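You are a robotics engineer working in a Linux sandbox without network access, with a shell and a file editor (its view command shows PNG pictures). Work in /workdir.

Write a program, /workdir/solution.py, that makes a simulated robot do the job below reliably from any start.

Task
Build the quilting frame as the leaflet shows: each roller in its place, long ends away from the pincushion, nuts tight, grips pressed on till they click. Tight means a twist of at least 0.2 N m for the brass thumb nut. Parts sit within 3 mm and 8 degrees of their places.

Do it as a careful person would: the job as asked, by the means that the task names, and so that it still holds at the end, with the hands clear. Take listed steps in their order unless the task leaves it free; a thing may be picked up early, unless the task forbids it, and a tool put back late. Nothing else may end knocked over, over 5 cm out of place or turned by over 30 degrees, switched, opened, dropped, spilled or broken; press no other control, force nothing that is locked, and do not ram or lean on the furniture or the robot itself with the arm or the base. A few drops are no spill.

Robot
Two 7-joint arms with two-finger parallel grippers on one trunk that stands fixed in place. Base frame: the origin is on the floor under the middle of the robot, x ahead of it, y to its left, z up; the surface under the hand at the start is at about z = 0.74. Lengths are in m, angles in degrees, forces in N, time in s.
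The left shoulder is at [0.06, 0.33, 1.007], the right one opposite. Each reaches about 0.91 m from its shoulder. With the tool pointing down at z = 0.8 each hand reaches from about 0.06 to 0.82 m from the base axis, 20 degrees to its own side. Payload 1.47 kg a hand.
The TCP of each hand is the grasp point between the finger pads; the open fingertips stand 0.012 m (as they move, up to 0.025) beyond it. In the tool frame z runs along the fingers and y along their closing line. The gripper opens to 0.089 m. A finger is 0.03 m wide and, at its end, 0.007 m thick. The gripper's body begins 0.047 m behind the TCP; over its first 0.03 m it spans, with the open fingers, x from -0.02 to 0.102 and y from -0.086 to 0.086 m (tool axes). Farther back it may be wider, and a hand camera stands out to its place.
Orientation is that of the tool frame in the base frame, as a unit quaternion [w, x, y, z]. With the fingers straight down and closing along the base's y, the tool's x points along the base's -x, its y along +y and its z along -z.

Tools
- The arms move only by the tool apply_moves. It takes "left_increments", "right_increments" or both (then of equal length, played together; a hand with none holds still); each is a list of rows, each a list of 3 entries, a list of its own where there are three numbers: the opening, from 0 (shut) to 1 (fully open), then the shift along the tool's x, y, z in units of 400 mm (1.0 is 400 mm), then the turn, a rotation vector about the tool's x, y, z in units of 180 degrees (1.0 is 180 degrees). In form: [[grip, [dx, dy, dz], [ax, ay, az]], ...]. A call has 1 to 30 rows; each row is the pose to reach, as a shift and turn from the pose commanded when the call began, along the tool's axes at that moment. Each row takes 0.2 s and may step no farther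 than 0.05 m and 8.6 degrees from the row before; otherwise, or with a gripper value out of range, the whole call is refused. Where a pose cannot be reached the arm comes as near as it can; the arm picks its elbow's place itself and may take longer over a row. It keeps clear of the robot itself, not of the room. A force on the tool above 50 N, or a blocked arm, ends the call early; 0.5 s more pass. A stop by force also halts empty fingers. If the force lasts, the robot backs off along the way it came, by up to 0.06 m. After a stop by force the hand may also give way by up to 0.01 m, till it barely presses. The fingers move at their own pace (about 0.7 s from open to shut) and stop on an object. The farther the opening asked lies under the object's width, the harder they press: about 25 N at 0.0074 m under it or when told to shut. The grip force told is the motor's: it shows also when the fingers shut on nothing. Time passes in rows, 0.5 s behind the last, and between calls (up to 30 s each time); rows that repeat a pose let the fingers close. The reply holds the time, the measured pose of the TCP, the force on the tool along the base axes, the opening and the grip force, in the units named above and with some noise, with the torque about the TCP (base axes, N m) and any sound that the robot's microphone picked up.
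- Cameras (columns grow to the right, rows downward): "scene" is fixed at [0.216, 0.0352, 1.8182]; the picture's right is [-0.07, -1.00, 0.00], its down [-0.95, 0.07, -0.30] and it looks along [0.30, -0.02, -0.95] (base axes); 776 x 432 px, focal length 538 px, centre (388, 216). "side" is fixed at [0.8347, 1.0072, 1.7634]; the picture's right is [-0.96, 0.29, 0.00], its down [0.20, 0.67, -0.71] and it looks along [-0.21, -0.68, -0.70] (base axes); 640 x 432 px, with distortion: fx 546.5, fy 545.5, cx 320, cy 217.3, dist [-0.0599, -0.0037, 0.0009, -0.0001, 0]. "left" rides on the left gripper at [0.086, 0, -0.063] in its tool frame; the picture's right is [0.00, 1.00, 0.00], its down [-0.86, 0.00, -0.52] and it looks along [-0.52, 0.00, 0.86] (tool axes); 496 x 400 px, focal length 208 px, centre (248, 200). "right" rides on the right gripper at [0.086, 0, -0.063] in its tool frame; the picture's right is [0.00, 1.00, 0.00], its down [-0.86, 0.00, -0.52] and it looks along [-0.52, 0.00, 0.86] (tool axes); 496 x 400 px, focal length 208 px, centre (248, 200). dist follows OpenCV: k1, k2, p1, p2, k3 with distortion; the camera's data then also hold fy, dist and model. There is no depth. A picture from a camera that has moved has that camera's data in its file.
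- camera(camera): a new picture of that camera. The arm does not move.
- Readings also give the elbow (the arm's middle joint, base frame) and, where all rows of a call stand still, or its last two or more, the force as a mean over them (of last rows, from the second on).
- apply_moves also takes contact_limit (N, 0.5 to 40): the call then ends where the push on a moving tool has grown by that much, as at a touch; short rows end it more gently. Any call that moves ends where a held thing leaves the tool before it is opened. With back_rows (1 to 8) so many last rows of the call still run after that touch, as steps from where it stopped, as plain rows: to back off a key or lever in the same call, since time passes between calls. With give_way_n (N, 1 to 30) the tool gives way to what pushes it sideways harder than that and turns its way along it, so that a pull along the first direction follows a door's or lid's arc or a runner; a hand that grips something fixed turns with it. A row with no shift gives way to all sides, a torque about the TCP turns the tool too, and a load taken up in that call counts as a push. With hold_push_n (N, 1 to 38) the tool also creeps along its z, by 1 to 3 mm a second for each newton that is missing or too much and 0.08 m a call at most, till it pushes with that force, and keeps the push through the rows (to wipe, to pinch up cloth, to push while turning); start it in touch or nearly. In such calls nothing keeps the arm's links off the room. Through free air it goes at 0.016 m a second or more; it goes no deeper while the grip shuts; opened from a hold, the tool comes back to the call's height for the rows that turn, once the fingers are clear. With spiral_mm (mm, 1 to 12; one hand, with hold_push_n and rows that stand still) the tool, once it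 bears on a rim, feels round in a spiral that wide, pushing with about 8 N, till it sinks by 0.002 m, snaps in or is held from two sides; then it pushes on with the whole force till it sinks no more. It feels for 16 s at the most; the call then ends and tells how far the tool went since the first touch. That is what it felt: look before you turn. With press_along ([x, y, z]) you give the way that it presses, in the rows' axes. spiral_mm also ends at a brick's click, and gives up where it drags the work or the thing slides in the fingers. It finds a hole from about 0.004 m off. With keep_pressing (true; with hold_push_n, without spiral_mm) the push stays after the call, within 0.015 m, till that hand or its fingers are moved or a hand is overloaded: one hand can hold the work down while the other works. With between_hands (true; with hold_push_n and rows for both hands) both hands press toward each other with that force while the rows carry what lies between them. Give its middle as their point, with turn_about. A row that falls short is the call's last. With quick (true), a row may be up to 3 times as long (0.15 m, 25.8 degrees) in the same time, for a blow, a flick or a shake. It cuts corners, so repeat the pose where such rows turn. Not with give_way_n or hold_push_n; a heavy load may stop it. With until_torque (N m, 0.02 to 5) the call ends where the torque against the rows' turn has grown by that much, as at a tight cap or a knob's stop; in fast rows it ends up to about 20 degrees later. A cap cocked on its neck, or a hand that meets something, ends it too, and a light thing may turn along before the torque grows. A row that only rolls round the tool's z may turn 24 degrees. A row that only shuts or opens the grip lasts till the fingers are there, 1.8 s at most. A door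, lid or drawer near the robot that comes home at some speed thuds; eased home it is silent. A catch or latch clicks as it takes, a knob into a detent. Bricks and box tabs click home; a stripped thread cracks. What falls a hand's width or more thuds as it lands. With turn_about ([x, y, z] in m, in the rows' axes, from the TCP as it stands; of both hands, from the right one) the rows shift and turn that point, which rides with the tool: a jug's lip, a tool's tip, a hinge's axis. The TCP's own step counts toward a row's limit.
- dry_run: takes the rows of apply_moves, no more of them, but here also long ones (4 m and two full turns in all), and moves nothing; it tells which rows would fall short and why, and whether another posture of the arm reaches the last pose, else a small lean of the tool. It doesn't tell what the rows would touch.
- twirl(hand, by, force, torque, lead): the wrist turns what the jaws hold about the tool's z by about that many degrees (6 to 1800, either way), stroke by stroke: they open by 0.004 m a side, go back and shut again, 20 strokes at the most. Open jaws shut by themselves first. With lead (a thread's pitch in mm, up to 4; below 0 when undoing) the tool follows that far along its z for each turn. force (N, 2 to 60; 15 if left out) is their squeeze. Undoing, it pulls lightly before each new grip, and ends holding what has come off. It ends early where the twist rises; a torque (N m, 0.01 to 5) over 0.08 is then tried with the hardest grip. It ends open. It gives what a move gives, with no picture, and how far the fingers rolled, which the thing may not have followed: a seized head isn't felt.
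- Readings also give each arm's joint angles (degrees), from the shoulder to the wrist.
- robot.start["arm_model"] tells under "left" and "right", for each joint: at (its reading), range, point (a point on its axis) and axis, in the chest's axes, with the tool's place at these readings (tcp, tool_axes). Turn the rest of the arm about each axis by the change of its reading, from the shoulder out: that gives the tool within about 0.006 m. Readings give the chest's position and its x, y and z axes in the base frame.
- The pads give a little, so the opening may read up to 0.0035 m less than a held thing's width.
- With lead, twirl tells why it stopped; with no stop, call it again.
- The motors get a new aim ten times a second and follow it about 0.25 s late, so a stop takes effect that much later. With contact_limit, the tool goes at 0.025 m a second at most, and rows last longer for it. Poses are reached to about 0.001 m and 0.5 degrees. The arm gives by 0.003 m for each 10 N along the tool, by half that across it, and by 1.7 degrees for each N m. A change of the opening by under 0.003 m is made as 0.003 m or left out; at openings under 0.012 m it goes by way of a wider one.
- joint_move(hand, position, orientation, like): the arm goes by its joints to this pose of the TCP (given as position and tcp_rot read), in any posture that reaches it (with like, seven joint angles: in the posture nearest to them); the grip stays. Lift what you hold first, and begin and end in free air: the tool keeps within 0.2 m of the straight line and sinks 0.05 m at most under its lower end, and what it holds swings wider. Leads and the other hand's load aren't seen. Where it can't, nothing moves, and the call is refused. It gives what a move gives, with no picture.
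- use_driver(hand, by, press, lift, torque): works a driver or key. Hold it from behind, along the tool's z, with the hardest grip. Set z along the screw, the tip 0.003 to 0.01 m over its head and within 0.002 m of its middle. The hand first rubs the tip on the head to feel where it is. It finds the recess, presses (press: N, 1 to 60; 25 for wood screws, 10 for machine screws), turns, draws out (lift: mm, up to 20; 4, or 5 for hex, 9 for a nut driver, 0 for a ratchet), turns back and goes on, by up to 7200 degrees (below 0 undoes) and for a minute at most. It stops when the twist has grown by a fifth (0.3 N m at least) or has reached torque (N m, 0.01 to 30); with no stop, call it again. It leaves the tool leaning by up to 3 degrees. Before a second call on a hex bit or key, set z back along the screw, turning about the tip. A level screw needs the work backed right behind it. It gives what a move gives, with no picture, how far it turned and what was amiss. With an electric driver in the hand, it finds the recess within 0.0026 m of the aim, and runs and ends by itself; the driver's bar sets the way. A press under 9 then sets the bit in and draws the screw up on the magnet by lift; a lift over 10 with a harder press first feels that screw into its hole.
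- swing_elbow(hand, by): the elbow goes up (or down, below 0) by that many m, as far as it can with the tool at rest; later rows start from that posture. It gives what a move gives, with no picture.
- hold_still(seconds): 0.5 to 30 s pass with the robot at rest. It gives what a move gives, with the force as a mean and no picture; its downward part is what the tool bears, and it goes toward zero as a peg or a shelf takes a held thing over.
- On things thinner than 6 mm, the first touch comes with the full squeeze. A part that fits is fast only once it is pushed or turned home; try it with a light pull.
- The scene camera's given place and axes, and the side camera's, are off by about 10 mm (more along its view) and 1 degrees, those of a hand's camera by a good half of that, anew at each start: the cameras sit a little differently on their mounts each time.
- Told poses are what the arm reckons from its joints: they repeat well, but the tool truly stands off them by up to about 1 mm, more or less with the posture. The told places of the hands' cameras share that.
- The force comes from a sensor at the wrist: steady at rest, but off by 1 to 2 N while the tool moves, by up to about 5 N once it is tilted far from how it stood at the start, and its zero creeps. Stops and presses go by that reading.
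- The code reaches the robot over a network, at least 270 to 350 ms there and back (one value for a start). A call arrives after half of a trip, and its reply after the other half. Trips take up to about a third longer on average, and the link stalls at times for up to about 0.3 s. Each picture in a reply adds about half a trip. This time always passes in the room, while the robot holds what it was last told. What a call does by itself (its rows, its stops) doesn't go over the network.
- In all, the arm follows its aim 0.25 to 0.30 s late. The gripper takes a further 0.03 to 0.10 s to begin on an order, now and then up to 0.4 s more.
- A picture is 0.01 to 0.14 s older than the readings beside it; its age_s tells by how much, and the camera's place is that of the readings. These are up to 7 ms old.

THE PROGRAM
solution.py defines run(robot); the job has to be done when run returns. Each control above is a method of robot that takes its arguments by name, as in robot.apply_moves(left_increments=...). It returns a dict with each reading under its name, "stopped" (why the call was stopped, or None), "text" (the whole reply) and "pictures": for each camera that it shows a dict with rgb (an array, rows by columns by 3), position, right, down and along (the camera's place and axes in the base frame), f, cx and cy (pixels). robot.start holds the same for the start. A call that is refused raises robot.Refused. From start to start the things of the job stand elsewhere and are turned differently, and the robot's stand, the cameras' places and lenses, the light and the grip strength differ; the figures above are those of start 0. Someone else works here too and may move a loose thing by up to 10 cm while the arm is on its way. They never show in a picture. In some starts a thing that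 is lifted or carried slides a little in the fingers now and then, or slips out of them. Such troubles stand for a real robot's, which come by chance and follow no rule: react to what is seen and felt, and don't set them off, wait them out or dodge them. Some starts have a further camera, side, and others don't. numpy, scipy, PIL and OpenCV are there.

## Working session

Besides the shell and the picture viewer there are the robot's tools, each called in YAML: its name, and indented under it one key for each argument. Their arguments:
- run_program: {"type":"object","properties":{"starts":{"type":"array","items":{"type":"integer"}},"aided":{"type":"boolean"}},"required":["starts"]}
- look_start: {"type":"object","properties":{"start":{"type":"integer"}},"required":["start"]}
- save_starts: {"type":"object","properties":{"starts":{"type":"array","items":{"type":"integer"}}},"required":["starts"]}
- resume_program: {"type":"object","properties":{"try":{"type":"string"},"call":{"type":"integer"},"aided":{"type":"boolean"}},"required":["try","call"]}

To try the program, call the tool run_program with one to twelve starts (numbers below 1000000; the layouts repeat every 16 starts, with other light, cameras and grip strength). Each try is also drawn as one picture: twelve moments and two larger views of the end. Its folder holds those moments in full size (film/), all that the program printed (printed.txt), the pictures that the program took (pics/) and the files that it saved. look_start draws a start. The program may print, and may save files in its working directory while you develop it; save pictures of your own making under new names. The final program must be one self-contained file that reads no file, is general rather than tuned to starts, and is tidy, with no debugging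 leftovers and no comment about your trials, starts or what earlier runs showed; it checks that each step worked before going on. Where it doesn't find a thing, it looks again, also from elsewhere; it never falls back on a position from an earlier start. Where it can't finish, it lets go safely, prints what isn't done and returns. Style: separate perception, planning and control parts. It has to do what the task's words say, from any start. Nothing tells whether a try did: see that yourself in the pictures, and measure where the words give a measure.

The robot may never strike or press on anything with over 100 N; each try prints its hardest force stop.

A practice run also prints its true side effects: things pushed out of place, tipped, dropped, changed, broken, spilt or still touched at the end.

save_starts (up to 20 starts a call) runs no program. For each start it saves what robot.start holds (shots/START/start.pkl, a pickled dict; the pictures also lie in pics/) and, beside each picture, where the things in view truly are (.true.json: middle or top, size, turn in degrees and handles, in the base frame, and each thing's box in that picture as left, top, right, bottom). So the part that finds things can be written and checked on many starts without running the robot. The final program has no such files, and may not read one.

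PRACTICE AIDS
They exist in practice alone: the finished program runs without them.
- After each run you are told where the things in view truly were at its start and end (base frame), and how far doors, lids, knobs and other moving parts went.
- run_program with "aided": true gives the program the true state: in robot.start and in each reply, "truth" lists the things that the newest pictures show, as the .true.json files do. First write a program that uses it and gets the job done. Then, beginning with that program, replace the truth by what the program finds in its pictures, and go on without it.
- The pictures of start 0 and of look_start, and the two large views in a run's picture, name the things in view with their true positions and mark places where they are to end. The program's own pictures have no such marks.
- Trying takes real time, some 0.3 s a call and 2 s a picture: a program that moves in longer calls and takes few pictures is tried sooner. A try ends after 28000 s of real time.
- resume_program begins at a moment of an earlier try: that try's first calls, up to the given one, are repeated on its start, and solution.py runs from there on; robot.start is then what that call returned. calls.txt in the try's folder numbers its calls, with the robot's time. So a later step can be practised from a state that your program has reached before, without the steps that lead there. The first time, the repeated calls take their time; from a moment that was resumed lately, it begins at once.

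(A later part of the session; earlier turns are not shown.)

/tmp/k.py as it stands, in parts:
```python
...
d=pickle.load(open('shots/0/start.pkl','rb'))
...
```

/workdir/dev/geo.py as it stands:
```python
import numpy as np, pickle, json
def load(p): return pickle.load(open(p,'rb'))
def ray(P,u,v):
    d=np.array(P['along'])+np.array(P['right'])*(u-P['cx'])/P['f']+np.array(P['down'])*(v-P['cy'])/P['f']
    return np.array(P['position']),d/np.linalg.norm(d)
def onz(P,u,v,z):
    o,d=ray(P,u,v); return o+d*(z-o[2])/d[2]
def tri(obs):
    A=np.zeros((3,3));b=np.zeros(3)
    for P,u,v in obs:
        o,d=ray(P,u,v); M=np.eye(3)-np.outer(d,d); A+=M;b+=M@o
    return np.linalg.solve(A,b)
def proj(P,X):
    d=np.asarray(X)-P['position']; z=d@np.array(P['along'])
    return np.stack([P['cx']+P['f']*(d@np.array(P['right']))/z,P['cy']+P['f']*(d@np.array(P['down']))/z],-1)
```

View /workdir/pics/t.png

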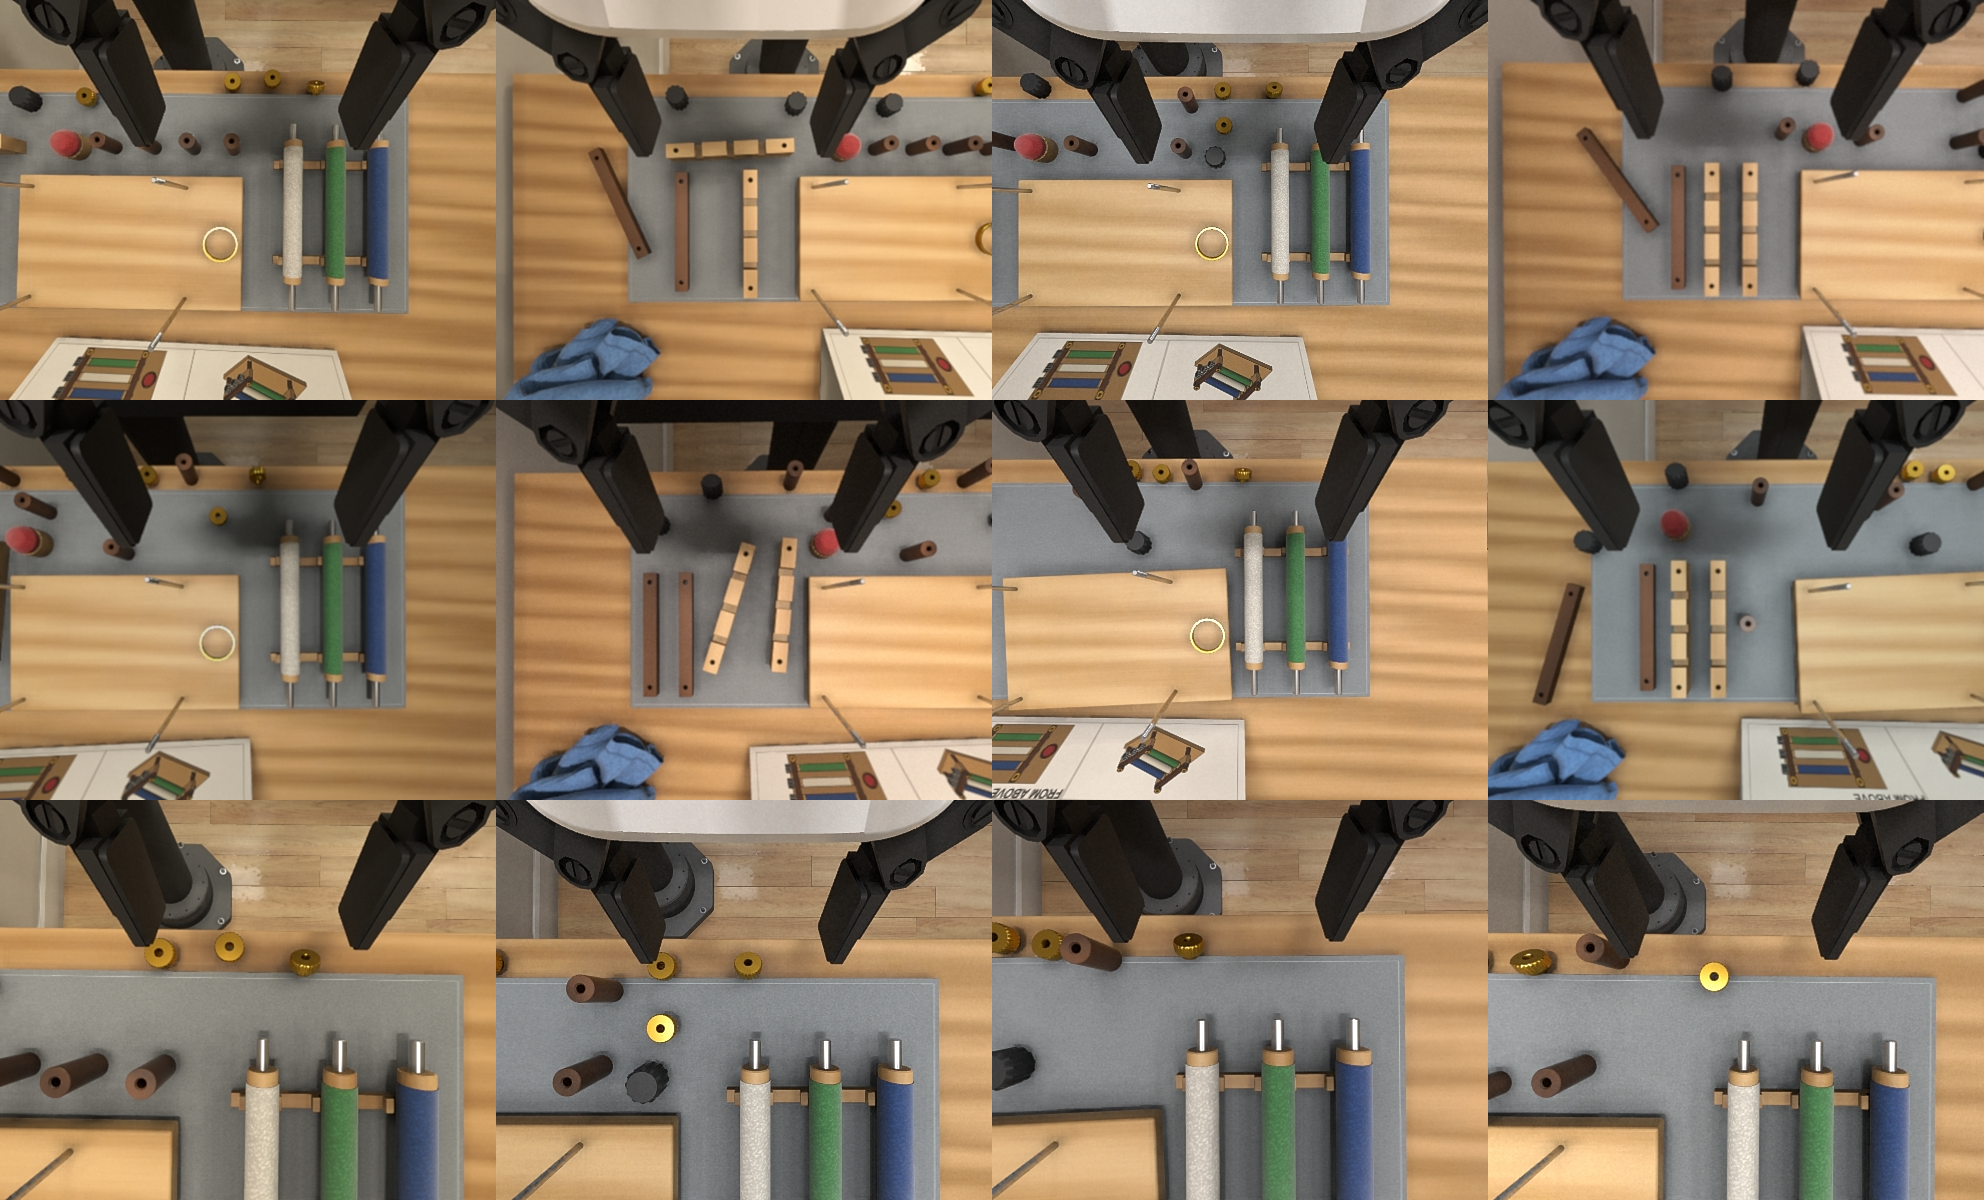

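```bash
cd /workdir; cat > dev/ba.py <<'EOF'
import sys,glob,pickle,numpy as np,cv2,itertools
from scipy.optimize import least_squares
from scipy.spatial.transform import Rotation as Rot
np.set_printoptions(precision=2,suppress=True,linewidth=150)
def load(p): return pickle.load(open(p,'rb'))
T0=np.array([0.086,0,-0.063])
def told(P):
    C=np.c_[P['right'],P['down'],P['along']]; return P['R'].T@(P['position']-P['p']),P['R'].T@C
P=load('runs/005_start3/left0.pkl'); 
allP=[load(f) for f in glob.glob('runs/005_start3/*.pkl')]
print(np.mean([told(P)[0] for P in allP],0)*1000,np.std([told(P)[0] for P in allP],0)*1000); np.set_printoptions(precision=5);print(np.mean([told(P)[1] for P in allP],0));np.set_printoptions(precision=2)
def cam(P,x):
    C=np.c_[P['right'],P['down'],P['along']]
    return P['position']+P['R']@x[:3]*1e-3, C@Rot.from_rotvec(x[3:6],degrees=True).as_matrix()
sift=cv2.SIFT_create(4000,contrastThreshold=0.02)
out={}
for run in sorted(glob.glob('runs/005_start*')):
  for side in ('left','right'):
    Ps=[load(f) for f in sorted(glob.glob(f'{run}/{side}*.pkl'))]
    F=[]
    dark=np.max([cv2.GaussianBlur(P['rgb'],(0,0),1).max(2) for P in Ps],0)<70
    m=(cv2.dilate(dark.astype(np.uint8),np.ones((13,13)))==0).astype(np.uint8); m[365:]=0
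    for P in Ps:
        g=cv2.cvtColor(P['rgb'],cv2.COLOR_RGB2GRAY); k,d=sift.detectAndCompute(g,m)
        uv=np.array([a.pt for a in k])+0.25  # pixel centres at +0.5, SIFT is offset by 0.25
        F.append((np.c_[(uv-[P['cx'],P['cy']])/P['f'],np.ones(len(uv))],d))
    M=[]
    for i,j in itertools.combinations(range(len(Ps)),2):
        if np.linalg.norm(Ps[i]['position']-Ps[j]['position'])<0.03: continue
        ms=[a for a,b in cv2.BFMatcher().knnMatch(F[i][1],F[j][1],2) if a.distance<0.72*b.distance]
        if len(ms)>5: M.append((i,j,F[i][0][[a.queryIdx for a in ms]],F[j][0][[a.trainIdx for a in ms]]))
    def res(x):
        r=[];cs=[cam(P,x) for P in Ps]
        for i,j,a,b in M:
            (oi,Ci),(oj,Cj)=cs[i],cs[j]; t=oj-oi; t/=np.linalg.norm(t)
            A=a@Ci.T;B=b@Cj.T; la=np.cross(B,t)@Ci; lb=np.cross(t,A)@Cj
            r.append(208*np.sum(np.cross(t,A)*B,1)/np.sqrt((la[:,:2]**2).sum(1)+(lb[:,:2]**2).sum(1)))
        return np.concatenate(r)
    x=np.zeros(6)
    for fs in (4,1.5,0.5,0.3): s=least_squares(res,x,loss='cauchy',f_scale=fs); x=s.x
    r=res(x); J=s.jac; sd=np.sqrt(np.diag(np.linalg.inv(J.T@J)))*0.3
    print(run[-7:],side,x,sd,len(r),(abs(r)<1).sum(),np.median(abs(r)).round(2)); out[run,side]=x
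pickle.dump(out,open('dev/ba.pkl','wb'))
EOF
python3 dev/ba.py
```

```text
[ 86.07   0.39 -63.28] [0.43 0.63 0.4 ]
[[-0.0009  -0.8561  -0.51684]
 [ 1.      -0.00094 -0.00021]
 [-0.00032 -0.51682  0.8561 ]]
_start1 left [-3.55 -2.17 10.41 -0.47  0.14 -0.22] [0.24 0.17 0.34 0.05 0.03 0.05] 839 285 7.76
_start1 right [  2.77 -12.27   4.02  -1.03   1.04  -0.15] [0.16 0.21 0.32 0.04 0.05 0.06] 1185 307 5.83
start10 left [-3.25 -4.18 -1.16  0.17  0.29 -0.56] [0.25 0.13 0.26 0.05 0.02 0.02] 1142 344 9.96
start10 right [ 2.17  2.07  5.58  0.01 -0.29  0.13] [0.17 0.16 0.23 0.04 0.03 0.03] 1174 387 8.5
start13 left [ 0.25 -4.84  6.8  -0.03 -0.2   0.34] [0.32 0.15 0.31 0.07 0.03 0.03] 1097 349 6.02
start13 right [-6.72 -4.29  6.9   0.25  0.17 -0.07] [0.2  0.13 0.22 0.03 0.02 0.02] 1000 466 1.48
_start3 left [-3.07  0.4   7.31 -0.7   0.3  -0.9 ] [0.18 0.06 0.28 0.04 0.01 0.03] 1332 452 6.95
_start3 right [ 5.1  -4.02 -9.08  0.37 -0.46 -0.08] [0.18 0.16 0.27 0.03 0.03 0.03] 1201 471 4.08
_start4 left [ 0.03 -0.8  -8.79 -0.02 -0.27 -0.02] [0.27 0.12 0.31 0.04 0.02 0.03] 1070 350 7.9
_start4 right [ 2.15  6.01  4.39  0.66 -0.25 -0.24] [0.17 0.11 0.27 0.03 0.02 0.03] 887 331 4.23
_start5 left [-6.26 -3.93  8.6   0.42  0.28 -0.14] [0.29 0.19 0.33 0.05 0.03 0.04] 916 342 4.12
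_start5 right [-1.98  0.44  2.3  -0.03  0.56  0.15] [0.25 0.19 0.3  0.05 0.03 0.03] 1235 431 6.98
_start7 left [-3.98  5.51 -1.16  0.32 -0.42  0.11] [0.19 0.12 0.21 0.04 0.02 0.02] 1266 526 2.69
_start7 right [ 2.26  0.79 -0.03  0.14 -0.26 -0.68] [0.19 0.11 0.31 0.05 0.02 0.03] 801 351 2.45
_start8 left [ 6.55 -0.55  4.93 -0.06  0.72 -0.17] [0.09 0.16 0.27 0.02 0.03 0.04] 1042 348 4.16
_start8 right [-3.63 -2.79  3.4  -0.11 -0.57  0.27] [0.25 0.16 0.27 0.04 0.03 0.03] 976 354 8.18
```

```bash
cd /workdir; cat > /tmp/f.py <<'EOF'
import sys,glob,pickle,numpy as np,cv2
sys.path.insert(0,'dev')
from geo import load
Ps=[load(f) for f in sorted(glob.glob('runs/005_start7/right*.pkl'))]
m=np.mean([P['rgb'].astype(float) for P in Ps],0)
m=(255*np.clip(m/140,0,1)**0.7).astype(np.uint8)[235:]
m=cv2.resize(m,None,fx=4,fy=4,interpolation=cv2.INTER_CUBIC)
cv2.imwrite('pics/t.png',m[...,::-1])
EOF
python3 /tmp/f.py
```

```text
(no output)
```

View /workdir/pics/t.png

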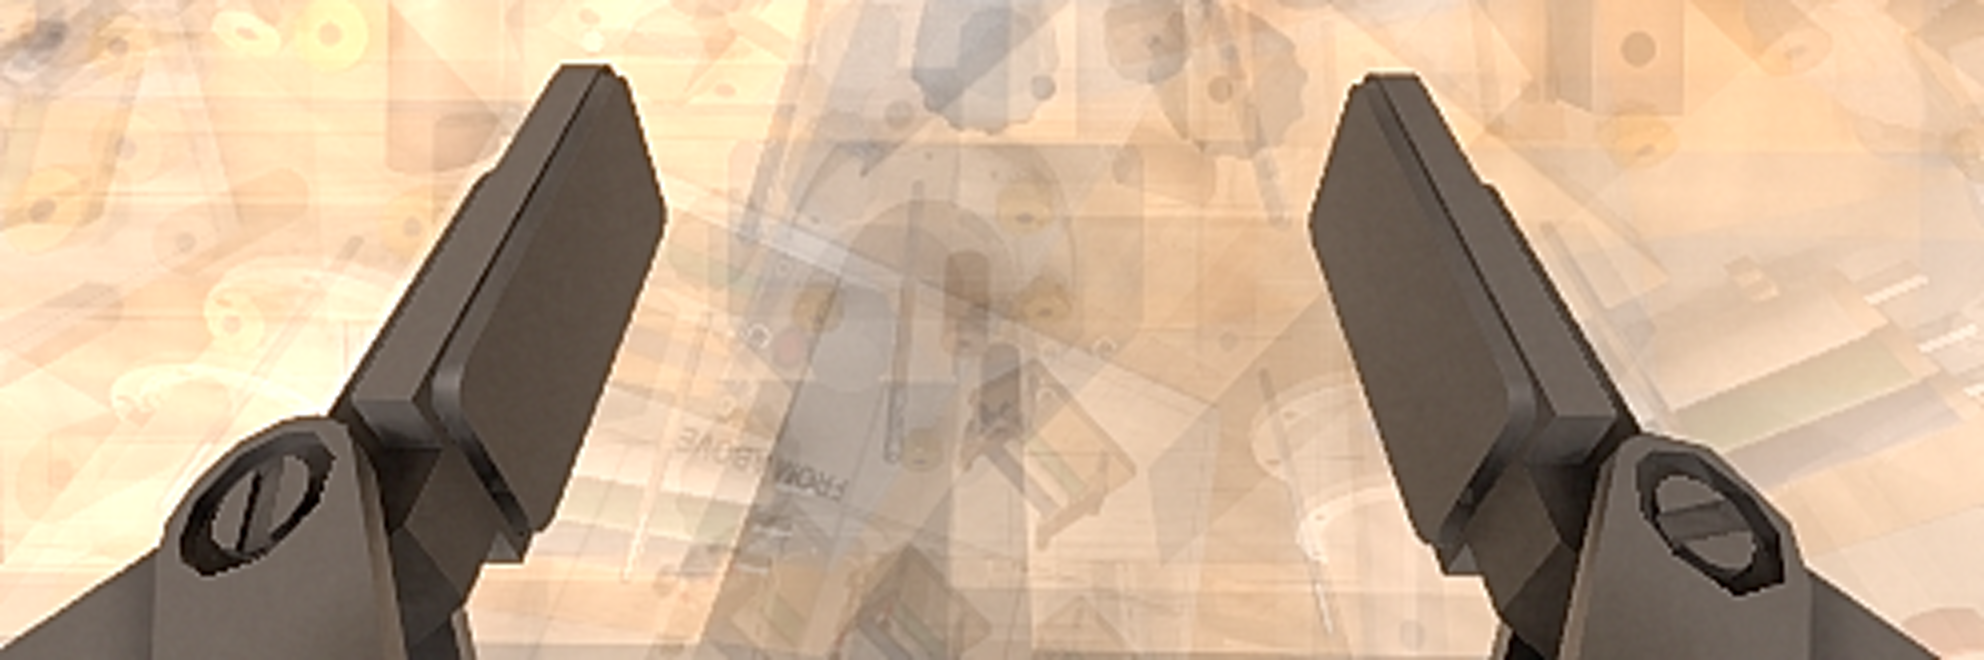

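```bash
cd /workdir; cat > dev/fing.py <<'EOF'
import sys,glob,pickle,numpy as np,cv2
from scipy.optimize import least_squares
from scipy.ndimage import map_coordinates
from scipy.spatial.transform import Rotation as Rot
np.set_printoptions(precision=2,suppress=True,linewidth=150)
def load(p): return pickle.load(open(p,'rb'))
ba=load('dev/ba.pkl')
T0=np.array([0.086,0,-0.063]); a=np.radians(31.12); C0=np.c_[[0,1,0],[-np.cos(a),0,-np.sin(a)],[-np.sin(a),0,np.cos(a)]]
def cam(x): return T0+x[:3]*1e-3,C0@Rot.from_rotvec(x[3:],degrees=True).as_matrix()
def proj(x,X):
    o,C=cam(x); d=(X-o)@C; return d[...,:2]/d[...,2:]*207.9+[247.5,199.5]
def back(x,u,v,ax,val):
    o,C=cam(x); d=C@[(u/4+.125-248)/207.9,(v/4+.125+235-200)/207.9,1]; return (o+d*(val-o[ax])/d[ax])*1000
x=ba['runs/005_start7','right']
print('A',back(x,1312,235,1,.0444),back(x,1418,530,1,.0444),'B',back(x,1352,92,1,.0444),back(x,1311,210,1,.0444))
print('C',back(x,1368,73,0,.016),back(x,1415,73,0,.016),'D',back(x,1482,182,0,.016),'E',back(x,1497,190,0,.014),back(x,1635,425,0,.014),'F',back(x,1810,570,0,.01),back(x,1935,655,0,.01))
# lines: point a, point b (mm), free directions
L=[([-14.5,44.4,7],[-14.5,44.4,-42],0,1),([11,44.4,11],[-11,44.4,11],1,2),([16,47.5,12],[16,50.3,12],0,2),([16,51,10],[16,51,-5],0,1),([14,54,-12],[14,54,-36],0,1)]
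def pts(th):
    X=[];T=[]
    for k,(a,b,i,j) in enumerate(L):
        a=np.array(a,float);b=np.array(b,float); d=np.zeros(3); d[i]=th[2*k]; d[j]=th[2*k+1]
        n=max(3,int(np.linalg.norm(a-b)/0.8))
        for s in (1,-1):
            X.append((np.linspace(a,b,n)+d)*[1,s,1]); T.append(np.tile((b-a)/np.linalg.norm(b-a)*[1,s,1],(n,1))*s*(1 if k==0 else -1 if k>1 else -1))
    return np.vstack(X)*1e-3,np.vstack(T)
keys=list(ba); imgs={}
for k in keys:
    imgs[k]=np.mean([load(f)['rgb'].astype(float).mean(2) for f in sorted(glob.glob(f'{k[0]}/{k[1]}*.pkl'))],0)
th=np.zeros(10); xs=np.array([ba[k] for k in keys]); B=xs.copy()
for R in (6,3,2,2):
    X,T=pts(th); obs=[]
    for k,x in zip(keys,xs):
        uv=proj(x,X); t=proj(x,X+T*1e-4)-uv; t/=np.linalg.norm(t,axis=1)[:,None]; n=np.c_[-t[:,1],t[:,0]]
        s=np.arange(-R-1,R+1.01,0.25); p=uv[:,None]+n[:,None]*s[None,:,None]
        pr=map_coordinates(imgs[k],[p[...,1],p[...,0]],order=3,mode='nearest'); g=np.abs(pr[:,8:]-pr[:,:-8]); i=np.clip(g.argmax(1),1,g.shape[1]-2); r=np.arange(len(g))
        off=s[4:-4][i]+0.125*(g[r,i-1]-g[r,i+1])/(g[r,i-1]+g[r,i+1]-2*g[r,i]-1e-9)
        obs.append((uv+n*off[:,None],n,(uv[:,1]<395)))
    def res(v):
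        X,_=pts(v[:10]); x=v[10:].reshape(-1,6)
        return np.r_[np.concatenate([((proj(xx,X)-e)*n).sum(1)*w for xx,(e,n,w) in zip(x,obs)]),((x-B)*[.5,.5,.5,3,3,3]).ravel()*0.5,v[:10]*0.1]
    s=least_squares(res,np.r_[th,xs.ravel()],loss='soft_l1',f_scale=0.3); th=s.x[:10]; xs=s.x[10:].reshape(-1,6)
    print(th,np.median(abs(s.fun)))
print(xs-B); print((xs-B).std(0))
EOF
python3 dev/fing.py
```

```text
A [-13.26  44.4    7.98] [-12.97  44.4  -25.35] B [12.47 44.4   9.39] [-10.75  44.4   10.02]
C [16.   45.37  9.06] [16.   50.98  9.16] D [16.   51.37 -6.13] E [14.   53.86 -5.52] [ 14.    53.66 -28.  ] F [ 10.    63.28 -36.05] [ 10.    68.15 -40.82]
[ 4.68 -1.92 -2.07 -3.22  2.4  -4.31  2.42 -1.48 -1.23  0.61] 0.125858321869522
[ 3.43 -1.14 -0.99 -0.83  1.51 -2.3   1.59 -0.5  -2.84  2.16] 0.14833964773951192
[ 1.45 -0.39  0.19  0.56 -0.38 -1.13  0.39  0.16 -4.18  3.  ] 0.11536884975934497
[ 1.99 -0.7  -0.28 -0.42 -0.04 -1.82  0.7  -0.19 -3.97  2.75] 0.10571168168418832
[[ 0.29 -0.22 -0.27  0.1   0.15 -0.09]
 [-0.56 -3.88  3.76  0.01  3.04  0.57]
 [ 0.44  0.39 -0.31  0.09 -0.12  0.06]
 [ 0.08 -0.41 -0.11  0.23  0.04  0.01]
 [-0.38  0.21 -0.38  0.39  0.02  0.03]
 [ 0.81  0.12  0.32  0.08 -0.06  0.06]
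 [ 0.37  0.06 -0.14  0.2   0.07 -0.02]
 [-0.21  0.34 -0.53  0.23 -0.12 -0.  ]
 [-0.28 -0.67 -0.01  0.55  0.34 -0.13]
 [ 0.21  0.01 -0.08  0.32  0.01  0.08]
 [-0.37  1.5   1.1   0.13 -0.25  0.13]
 [ 0.14  0.08 -0.89  0.31 -0.08  0.01]
 [ 0.09 -0.78 -0.09  0.21  0.32  0.04]
 [ 0.1  -0.2   0.12  0.37  0.03  0.08]
 [-1.89  0.81 -0.44  0.56 -0.01 -0.01]
 [ 0.49  0.22  0.77 -0.02 -0.1  -0.01]]
[0.6  1.1  1.04 0.17 0.75 0.15]
```

```bash
cd /workdir; python3 - <<'EOF'
s=open('dev/fing.py').read()
import re
s=re.sub(r"L=\[\(.*\n","L=[([-13.1,44.4,6],[-13.1,44.4,-23],0,1),([10.5,44.4,9.7],[-9,44.4,9.7],1,2),([15,47,10],[15,50.3,10],0,2),([15,51.5,8.5],[15,51.5,-3.5],0,1),([14,53.8,-8],[14,53.8,-24],0,1)]\n",s)
s=s.replace("for R in (6,3,2,2)","for R in (7,5,3,2,2)").replace("print('A'","0 and print('A'").replace("print('C'","0 and print('C'")
open('dev/fing.py','w').write(s)
EOF
python3 dev/fing.py
```

```text
[ 0.41 -0.71 -0.12  0.88  0.22  0.51  1.2  -0.45 -4.32  3.08] 0.09502846923414113
[ 0.41 -0.73 -0.39  0.39  0.84 -0.28  1.17 -0.48 -4.35  3.07] 0.09663299529405357
[ 0.54 -0.74 -0.29  0.61  0.81 -0.07  1.24 -0.45 -4.25  3.07] 0.09434378085427357
[ 0.15 -0.55 -0.27  0.68  0.72  0.09  1.22 -0.41 -4.61  3.36] 0.09396547191591847
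[ 0.57 -0.75 -0.59  0.13  1.23 -0.5   1.58 -0.71 -4.35  3.13] 0.09357310200941742
[[ 0.21 -0.04 -0.47  0.04  0.07 -0.05]
 [-1.67  0.12  4.58 -0.38  0.84  0.14]
 [ 0.35  0.12 -0.45  0.04  0.01  0.05]
 [ 0.09 -0.56 -0.18  0.08  0.09 -0.02]
 [-0.3   0.17 -0.3   0.14  0.05  0.05]
 [ 0.79 -0.08  0.23 -0.06  0.04  0.05]
 [ 0.4   0.26 -0.16  0.01 -0.02  0.01]
 [-0.23  0.09 -0.53  0.12  0.   -0.01]
 [ 0.18  0.02  0.55  0.04  0.05 -0.04]
 [ 0.3   0.05 -0.02  0.1  -0.03  0.06]
 [-0.41  1.47  0.95  0.02 -0.23  0.13]
 [ 0.2  -0.07 -0.86  0.12 -0.01 -0.02]
 [ 0.03 -0.29 -0.16  0.11  0.08  0.08]
 [ 0.27 -0.12  0.36  0.05 -0.    0.09]
 [-1.95  1.04 -0.56  0.46 -0.11  0.02]
 [ 0.31 -0.08  0.47  0.01  0.04 -0.04]]
[0.71 0.47 1.22 0.16 0.22 0.06]
```

```bash
cd /workdir; sed -i 's/((x-B)\*\[.5,.5,.5,3,3,3\]).ravel()\*0.5,v\[:10\]\*0.1/((x-B)*[.5,.5,.5,3,3,3]*np.array([0.02 if i in(1,10,14) else 1 for i in range(16)])[:,None]).ravel()*0.5,v[:10]*0.03/' dev/fing.py; echo 'for k,(a,b,i,j) in enumerate(L):
    d=np.zeros(3); d[i]=th[2*k]; d[j]=th[2*k+1]; print(np.array(a)+d,np.array(b)+d)
pickle.dump(dict(zip(keys,xs)),open("dev/fx.pkl","wb"))' >> dev/fing.py; python3 dev/fing.py | tail -23
mkdir -p src; cat > src/1_geometry.py <<'EOF'
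"""Builds the quilting frame: legs, cheeks, rollers, top bars, nuts, grips and pincushion.

The file has five parts: geometry, the models of the parts and the hand, perception (pictures to
poses), planning (poses to grasps and arm postures) and control (moves and the steps of the job).
Lengths are in metres, angles in degrees, and poses are 4 x 4 matrices in the robot's base frame.
"""
import itertools
from dataclasses import dataclass, field

import cv2
import numpy as np
from scipy import ndimage
from scipy.spatial.transform import Rotation

cv2.setNumThreads(1)

# ======================================================================================
# Geometry
# ======================================================================================

X, Y, Z = np.eye(3)


def unit(v):
    v = np.asarray(v, float)
    return v / np.maximum(np.linalg.norm(v, axis=-1, keepdims=True), 1e-12)


def norm(v):
    return float(np.linalg.norm(v))


def turn(axis, degrees):
    """The rotation matrix of a turn about an axis."""
    return cv2.Rodrigues(unit(axis) * np.radians(degrees))[0]


def turn_vector(rotation):
    return Rotation.from_matrix(rotation).as_rotvec(degrees=True)


def angle_between(a, b):
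    return float(np.degrees(np.arccos(np.clip(unit(a) @ unit(b), -1, 1))))


def shortest_turn(a, b):
    """The smallest rotation that takes the direction a to b."""
    axis = np.cross(a, b)
    if norm(axis) < 1e-9:
        axis = np.cross(a, X if abs(unit(a)[0]) < 0.9 else Y)
    return turn(axis, angle_between(a, b))


def heading(v):
    return float(np.degrees(np.arctan2(v[1], v[0])))


def wrap(degrees):
    return (degrees + 180) % 360 - 180


def make_pose(position=(0, 0, 0), rotation=np.eye(3)):
    pose = np.eye(4)
    pose[:3, :3], pose[:3, 3] = rotation, position
    return pose


def inverse(pose):
    return make_pose(-pose[:3, :3].T @ pose[:3, 3], pose[:3, :3].T)


def carry(pose, points):
    """Points given in the frame of a pose, expressed in that pose's parent frame."""
    return np.asarray(points, float) @ pose[:3, :3].T + pose[:3, 3]


def shifted(pose, shift):
    return make_pose(pose[:3, 3] + shift, pose[:3, :3])


def turned(pose, rotation, about):
    return make_pose(about + rotation @ (pose[:3, 3] - about), rotation @ pose[:3, :3])


def between(a, b, share):
    """The pose at a share of the straight way from a to b."""
    twist = turn_vector(b[:3, :3] @ a[:3, :3].T)
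    return make_pose(a[:3, 3] + share * (b[:3, 3] - a[:3, 3]), turn(twist, share * norm(twist)) @ a[:3, :3])


def gap(a, b):
    """The distance and the angle between two poses."""
    return norm(a[:3, 3] - b[:3, 3]), norm(turn_vector(a[:3, :3].T @ b[:3, :3]))


class Solid:
    """A box, or a cylinder along one of the axes, between two corners."""

    def __init__(self, low, high, axis=None):
        self.centre = (np.array(low, float) + high) / 2
        self.half = np.abs(np.array(high, float) - low) / 2
        self.axis = axis
        self.across = [i for i in range(3) if i != axis]

    def distance(self, points):
        """Signed distance from the surface."""
        d = points - self.centre
        if self.axis is None:
            q = np.abs(d) - self.half
        else:
            radial = np.hypot(d[..., self.across[0]], d[..., self.across[1]]) - self.half[self.across[0]]
            q = np.stack([radial, np.abs(d[..., self.axis]) - self.half[self.axis]], -1)
        return np.linalg.norm(np.maximum(q, 0), axis=-1) + np.minimum(q.max(-1), 0)

    def hides(self, eye, points, skin=0.0004):
        """Whether the solid, less a thin skin, stands between the eye and each point."""
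        o, d, half = eye - self.centre, points - eye + 1e-12, self.half - skin
        slabs = np.sort([(-half - o) / d, (half - o) / d], axis=0)
        near, far = slabs[0].max(-1), slabs[1].min(-1)
        if self.axis is not None:
            o, d = o[self.across], d[:, self.across]
            a, b = (d * d).sum(-1), d @ o
            root = np.sqrt(np.maximum(b * b - a * (o @ o - half[self.across[0]] ** 2), 0))
            near, far = np.maximum(near, (-b - root) / a), np.minimum(far, (-b + root) / a)
        return (near < far) & (near < 1) & (far > 0)

    def corners(self):
        """Points whose convex hull is the solid."""
        if self.axis is None:
            return self.centre + self.half * np.array(list(itertools.product((-1, 1), repeat=3)))
        ring = circle_directions(self.axis, 20)
        return self.centre + self.half * np.r_[ring + np.eye(3)[self.axis], ring - np.eye(3)[self.axis]]

    def skin(self, spacing):
        """Points spread over the surface."""
        grid = [np.linspace(-1, 1, max(2, int(np.ceil(2 * h / spacing)) + 1)) for h in self.half]
        p = np.stack(np.meshgrid(*grid), -1).reshape(-1, 3)
        p = p[np.abs(p).max(1) == 1]
        if self.axis is not None:
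            p[:, self.across] /= np.maximum(1, np.linalg.norm(p[:, self.across], axis=1, keepdims=True))
        return self.centre + self.half * p


def circle_directions(axis, count):
    a = np.linspace(0, 2 * np.pi, count, endpoint=False)
    return np.roll(np.c_[np.zeros(count), np.cos(a), np.sin(a)], axis, 1)


class Shape:
    """Solids, with the edges that show in a picture: points, tangents and the two faces that meet."""

    def __init__(self, spacing=0.002):
        self.spacing = spacing
        self.solids, self.flanks = [], []
        self.edges = np.zeros((0, 4, 3))

    def _add(self, *columns):
        self.edges = np.r_[self.edges, np.stack(np.broadcast_arrays(*columns), 1)]

    def _along(self, a, b, spacing=None):
        count = max(1, round(norm(np.subtract(b, a)) / (spacing or self.spacing)))
        return a + np.subtract(b, a) * (np.arange(count)[:, None] + 0.5) / count

    def line(self, a, b, face, other_face):
        self._add(self._along(np.array(a, float), b), unit(np.subtract(b, a)), face, other_face)
        return self

    def circle(self, centre, radius, face, hole=False):
        """The rim of a round face, or of a hole in a face."""
        out = circle_directions(int(np.argmax(np.abs(face))), max(16, round(2 * np.pi * radius / self.spacing)))
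        self._add(centre + radius * out, np.cross(face, out), face, face if hole else out)
        return self

    def rod(self, centre, axis, start, end, radius, rims=(True, True), spacing=None):
        """A cylinder along a coordinate axis, from start to end on that axis."""
        along = np.eye(3)[axis]
        a, b = centre + along * start, centre + along * end
        self.solids.append(Solid(a - radius * (1 - along), b + radius * (1 - along), axis))
        self.flanks.append((self._along(a, b, spacing), along, radius))
        for point, face, shown in zip((a, b), (-along, along), rims):
            if shown:
                self.circle(point, radius, face)
        return self

    def prism(self, profile, half_width):
        """The edges of an anticlockwise (x, z) polygon that is drawn out along y."""
        corners = [np.array([x, 0, z]) for x, z in profile]
        sides = list(zip(corners, corners[1:] + corners[:1]))
        faces = [unit(np.cross(Y, b - a)) for a, b in sides]
        for k, (a, b) in enumerate(sides):
            self.line(a - half_width * Y, a + half_width * Y, faces[k], faces[k - 1])
            for side in (Y, -Y):
                self.line(a + half_width * side, b + half_width * side, faces[k], side)
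        return self

    def block(self, half_length, half_width, height):
        self.solids.append(Solid((-half_length, -half_width, 0), (half_length, half_width, height)))
        profile = [(-half_length, 0), (half_length, 0), (half_length, height), (-half_length, height)]
        return self.prism(profile, half_width)

    def outline(self, eye):
        """The points and tangents of the edges that can be seen from an eye in the shape's frame."""
        points, tangents, face, other_face = self.edges.transpose(1, 0, 2)
        sight = unit(eye - points)
        facing = np.maximum((sight * face).sum(1), (sight * other_face).sum(1)) > 0.03
        points, tangents = [points[facing]], [tangents[facing]]
        for spine, along, radius in self.flanks:
            toward = eye - spine[0] - along * ((eye - spine[0]) @ along)
            c = radius / max(norm(toward), 1e-9)
            if c < 0.7:
                for side in (1, -1):
                    out = c * unit(toward) + side * np.sqrt(1 - c * c) * np.cross(along, unit(toward))
                    points.append(spine + radius * out)
                    tangents.append(np.tile(side * along, (len(spine), 1)))
        points, tangents = np.concatenate(points), np.concatenate(tangents)
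        seen = ~self.hides(eye, points)
        return points[seen], tangents[seen]

    def hides(self, eye, points, skin=0.0004):
        hidden = np.zeros(len(points), bool)
        for solid in self.solids:
            hidden |= solid.hides(eye, points, skin)
        return hidden

    def distance(self, points):
        return np.min([solid.distance(points) for solid in self.solids], axis=0)

    def corners(self):
        return np.concatenate([solid.corners() for solid in self.solids])
EOF
```

```text
[ 5.13 -2.73 -2.11 -2.45  6.99 -5.71  4.01 -2.36  0.14 -0.44] 0.6401681692292804
[[ 0.5   0.5   0.01 -0.05 -0.22 -0.08]
 [-5.64 -1.77 -2.72  4.55  2.47  0.26]
 [ 0.04 -0.12 -0.17  0.56  0.17 -0.1 ]
 [-0.91 -0.96 -2.21  1.26  0.09 -0.29]
 [-0.09 -1.18  1.02 -0.53  0.69 -0.43]
 [ 0.95  0.3   0.16  0.07 -0.15 -0.04]
 [ 0.06  0.94 -0.76  0.67 -0.3   0.22]
 [-0.54 -0.05  0.84 -0.06  0.3   0.11]
 [-0.18  0.71  1.08  0.47 -0.37 -0.13]
 [ 0.75 -0.8   1.81 -0.95  0.18 -0.09]
 [ 0.16  2.09  1.1  -0.39 -0.36  0.36]
 [-1.03 -0.83 -2.9   1.74  0.42 -0.06]
 [-0.04 -0.27 -0.45  0.32  0.11  0.34]
 [-0.82 -0.56 -1.03  1.32  0.17 -0.05]
 [-4.18  2.73 -4.01  3.07 -0.59  0.73]
 [ 0.53  0.4   1.03 -0.03 -0.03  0.15]]
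[1.72 1.14 1.66 1.37 0.68 0.27]
[-7.97 41.67  6.  ] [ -7.97  41.67 -23.  ]
[10.5  42.29  7.25] [-9.   42.29  7.25]
[21.99 47.    4.29] [21.99 50.3   4.29]
[19.01 49.14  8.5 ] [19.01 49.14 -3.5 ]
[14.14 53.36 -8.  ] [ 14.14  53.36 -24.  ]
```

```bash
cd /workdir; python3 - <<'EOF'
s=open('dev/fing.py').read()
a=s.index("    s=least_squares(res"); b=s.index("print(xs-B)")
s=s[:a]+'''    v=np.r_[th,xs.ravel()]
    for it in range(6):
        r=res(v); J=np.array([(res(v+1e-3*e)-r)/1e-3 for e in np.eye(len(v))]).T
        w=1/np.sqrt(1+(r/(0.15*R))**2); w[-10:]=1
        v=v-np.linalg.lstsq(J*w[:,None],r*w,rcond=None)[0]
    th=v[:10]; xs=v[10:].reshape(-1,6); print(th,np.median(abs(r)))
'''+s[b:]
s=s.replace("for R in (7,5,3,2,2)","xs[1]+=[-1.7,0,4.6,0,0,0]\nfor R in (7,7,5,3,2,2)").replace("0.02 if i in","0.1 if i in").replace("v[:10]*0.03","v[:10]*0.1")
open('dev/fing.py','w').write(s)
EOF
python3 dev/fing.py | tail -23
```

```text
[ 0.64 -0.86 -0.54  0.36  1.07 -0.34  2.27 -1.36 -3.89  2.66] 0.09053920927921212
[[ -0.     0.05  -0.4    0.1    0.03  -0.04]
 [-24.48 -35.03   7.33  10.41  18.61  -6.84]
 [  0.17   0.15  -0.34   0.07  -0.     0.03]
 [ -0.09  -0.63  -0.01   0.07   0.12  -0.03]
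 [ -0.49   0.24  -0.15   0.15   0.02   0.05]
 [  0.64  -0.05   0.35  -0.03   0.03   0.04]
 [  0.2    0.26  -0.07   0.06  -0.02   0.01]
 [ -0.42   0.19  -0.36   0.11  -0.04  -0.02]
 [ -0.02   0.01   0.66   0.07   0.06  -0.04]
 [  0.07  -0.11   0.04   0.16   0.04   0.05]
 [ -0.57   1.67   1.03   0.07  -0.32   0.16]
 [  0.03  -0.04  -0.72   0.12  -0.02  -0.01]
 [ -0.14  -0.4   -0.05   0.14   0.13   0.09]
 [  0.05  -0.16   0.47   0.08   0.02   0.08]
 [ -2.21   1.13  -0.48   0.52  -0.15   0.05]
 [  0.14   0.05   0.57   0.03  -0.02  -0.04]]
[5.91 8.54 1.82 2.5  4.51 1.66]
[-12.46  43.54   6.  ] [-12.46  43.54 -23.  ]
[10.5  43.86 10.06] [-9.   43.86 10.06]
[16.07 47.    9.66] [16.07 50.3   9.66]
[17.27 50.14  8.5 ] [17.27 50.14 -3.5 ]
[10.11 56.46 -8.  ] [ 10.11  56.46 -24.  ]
```

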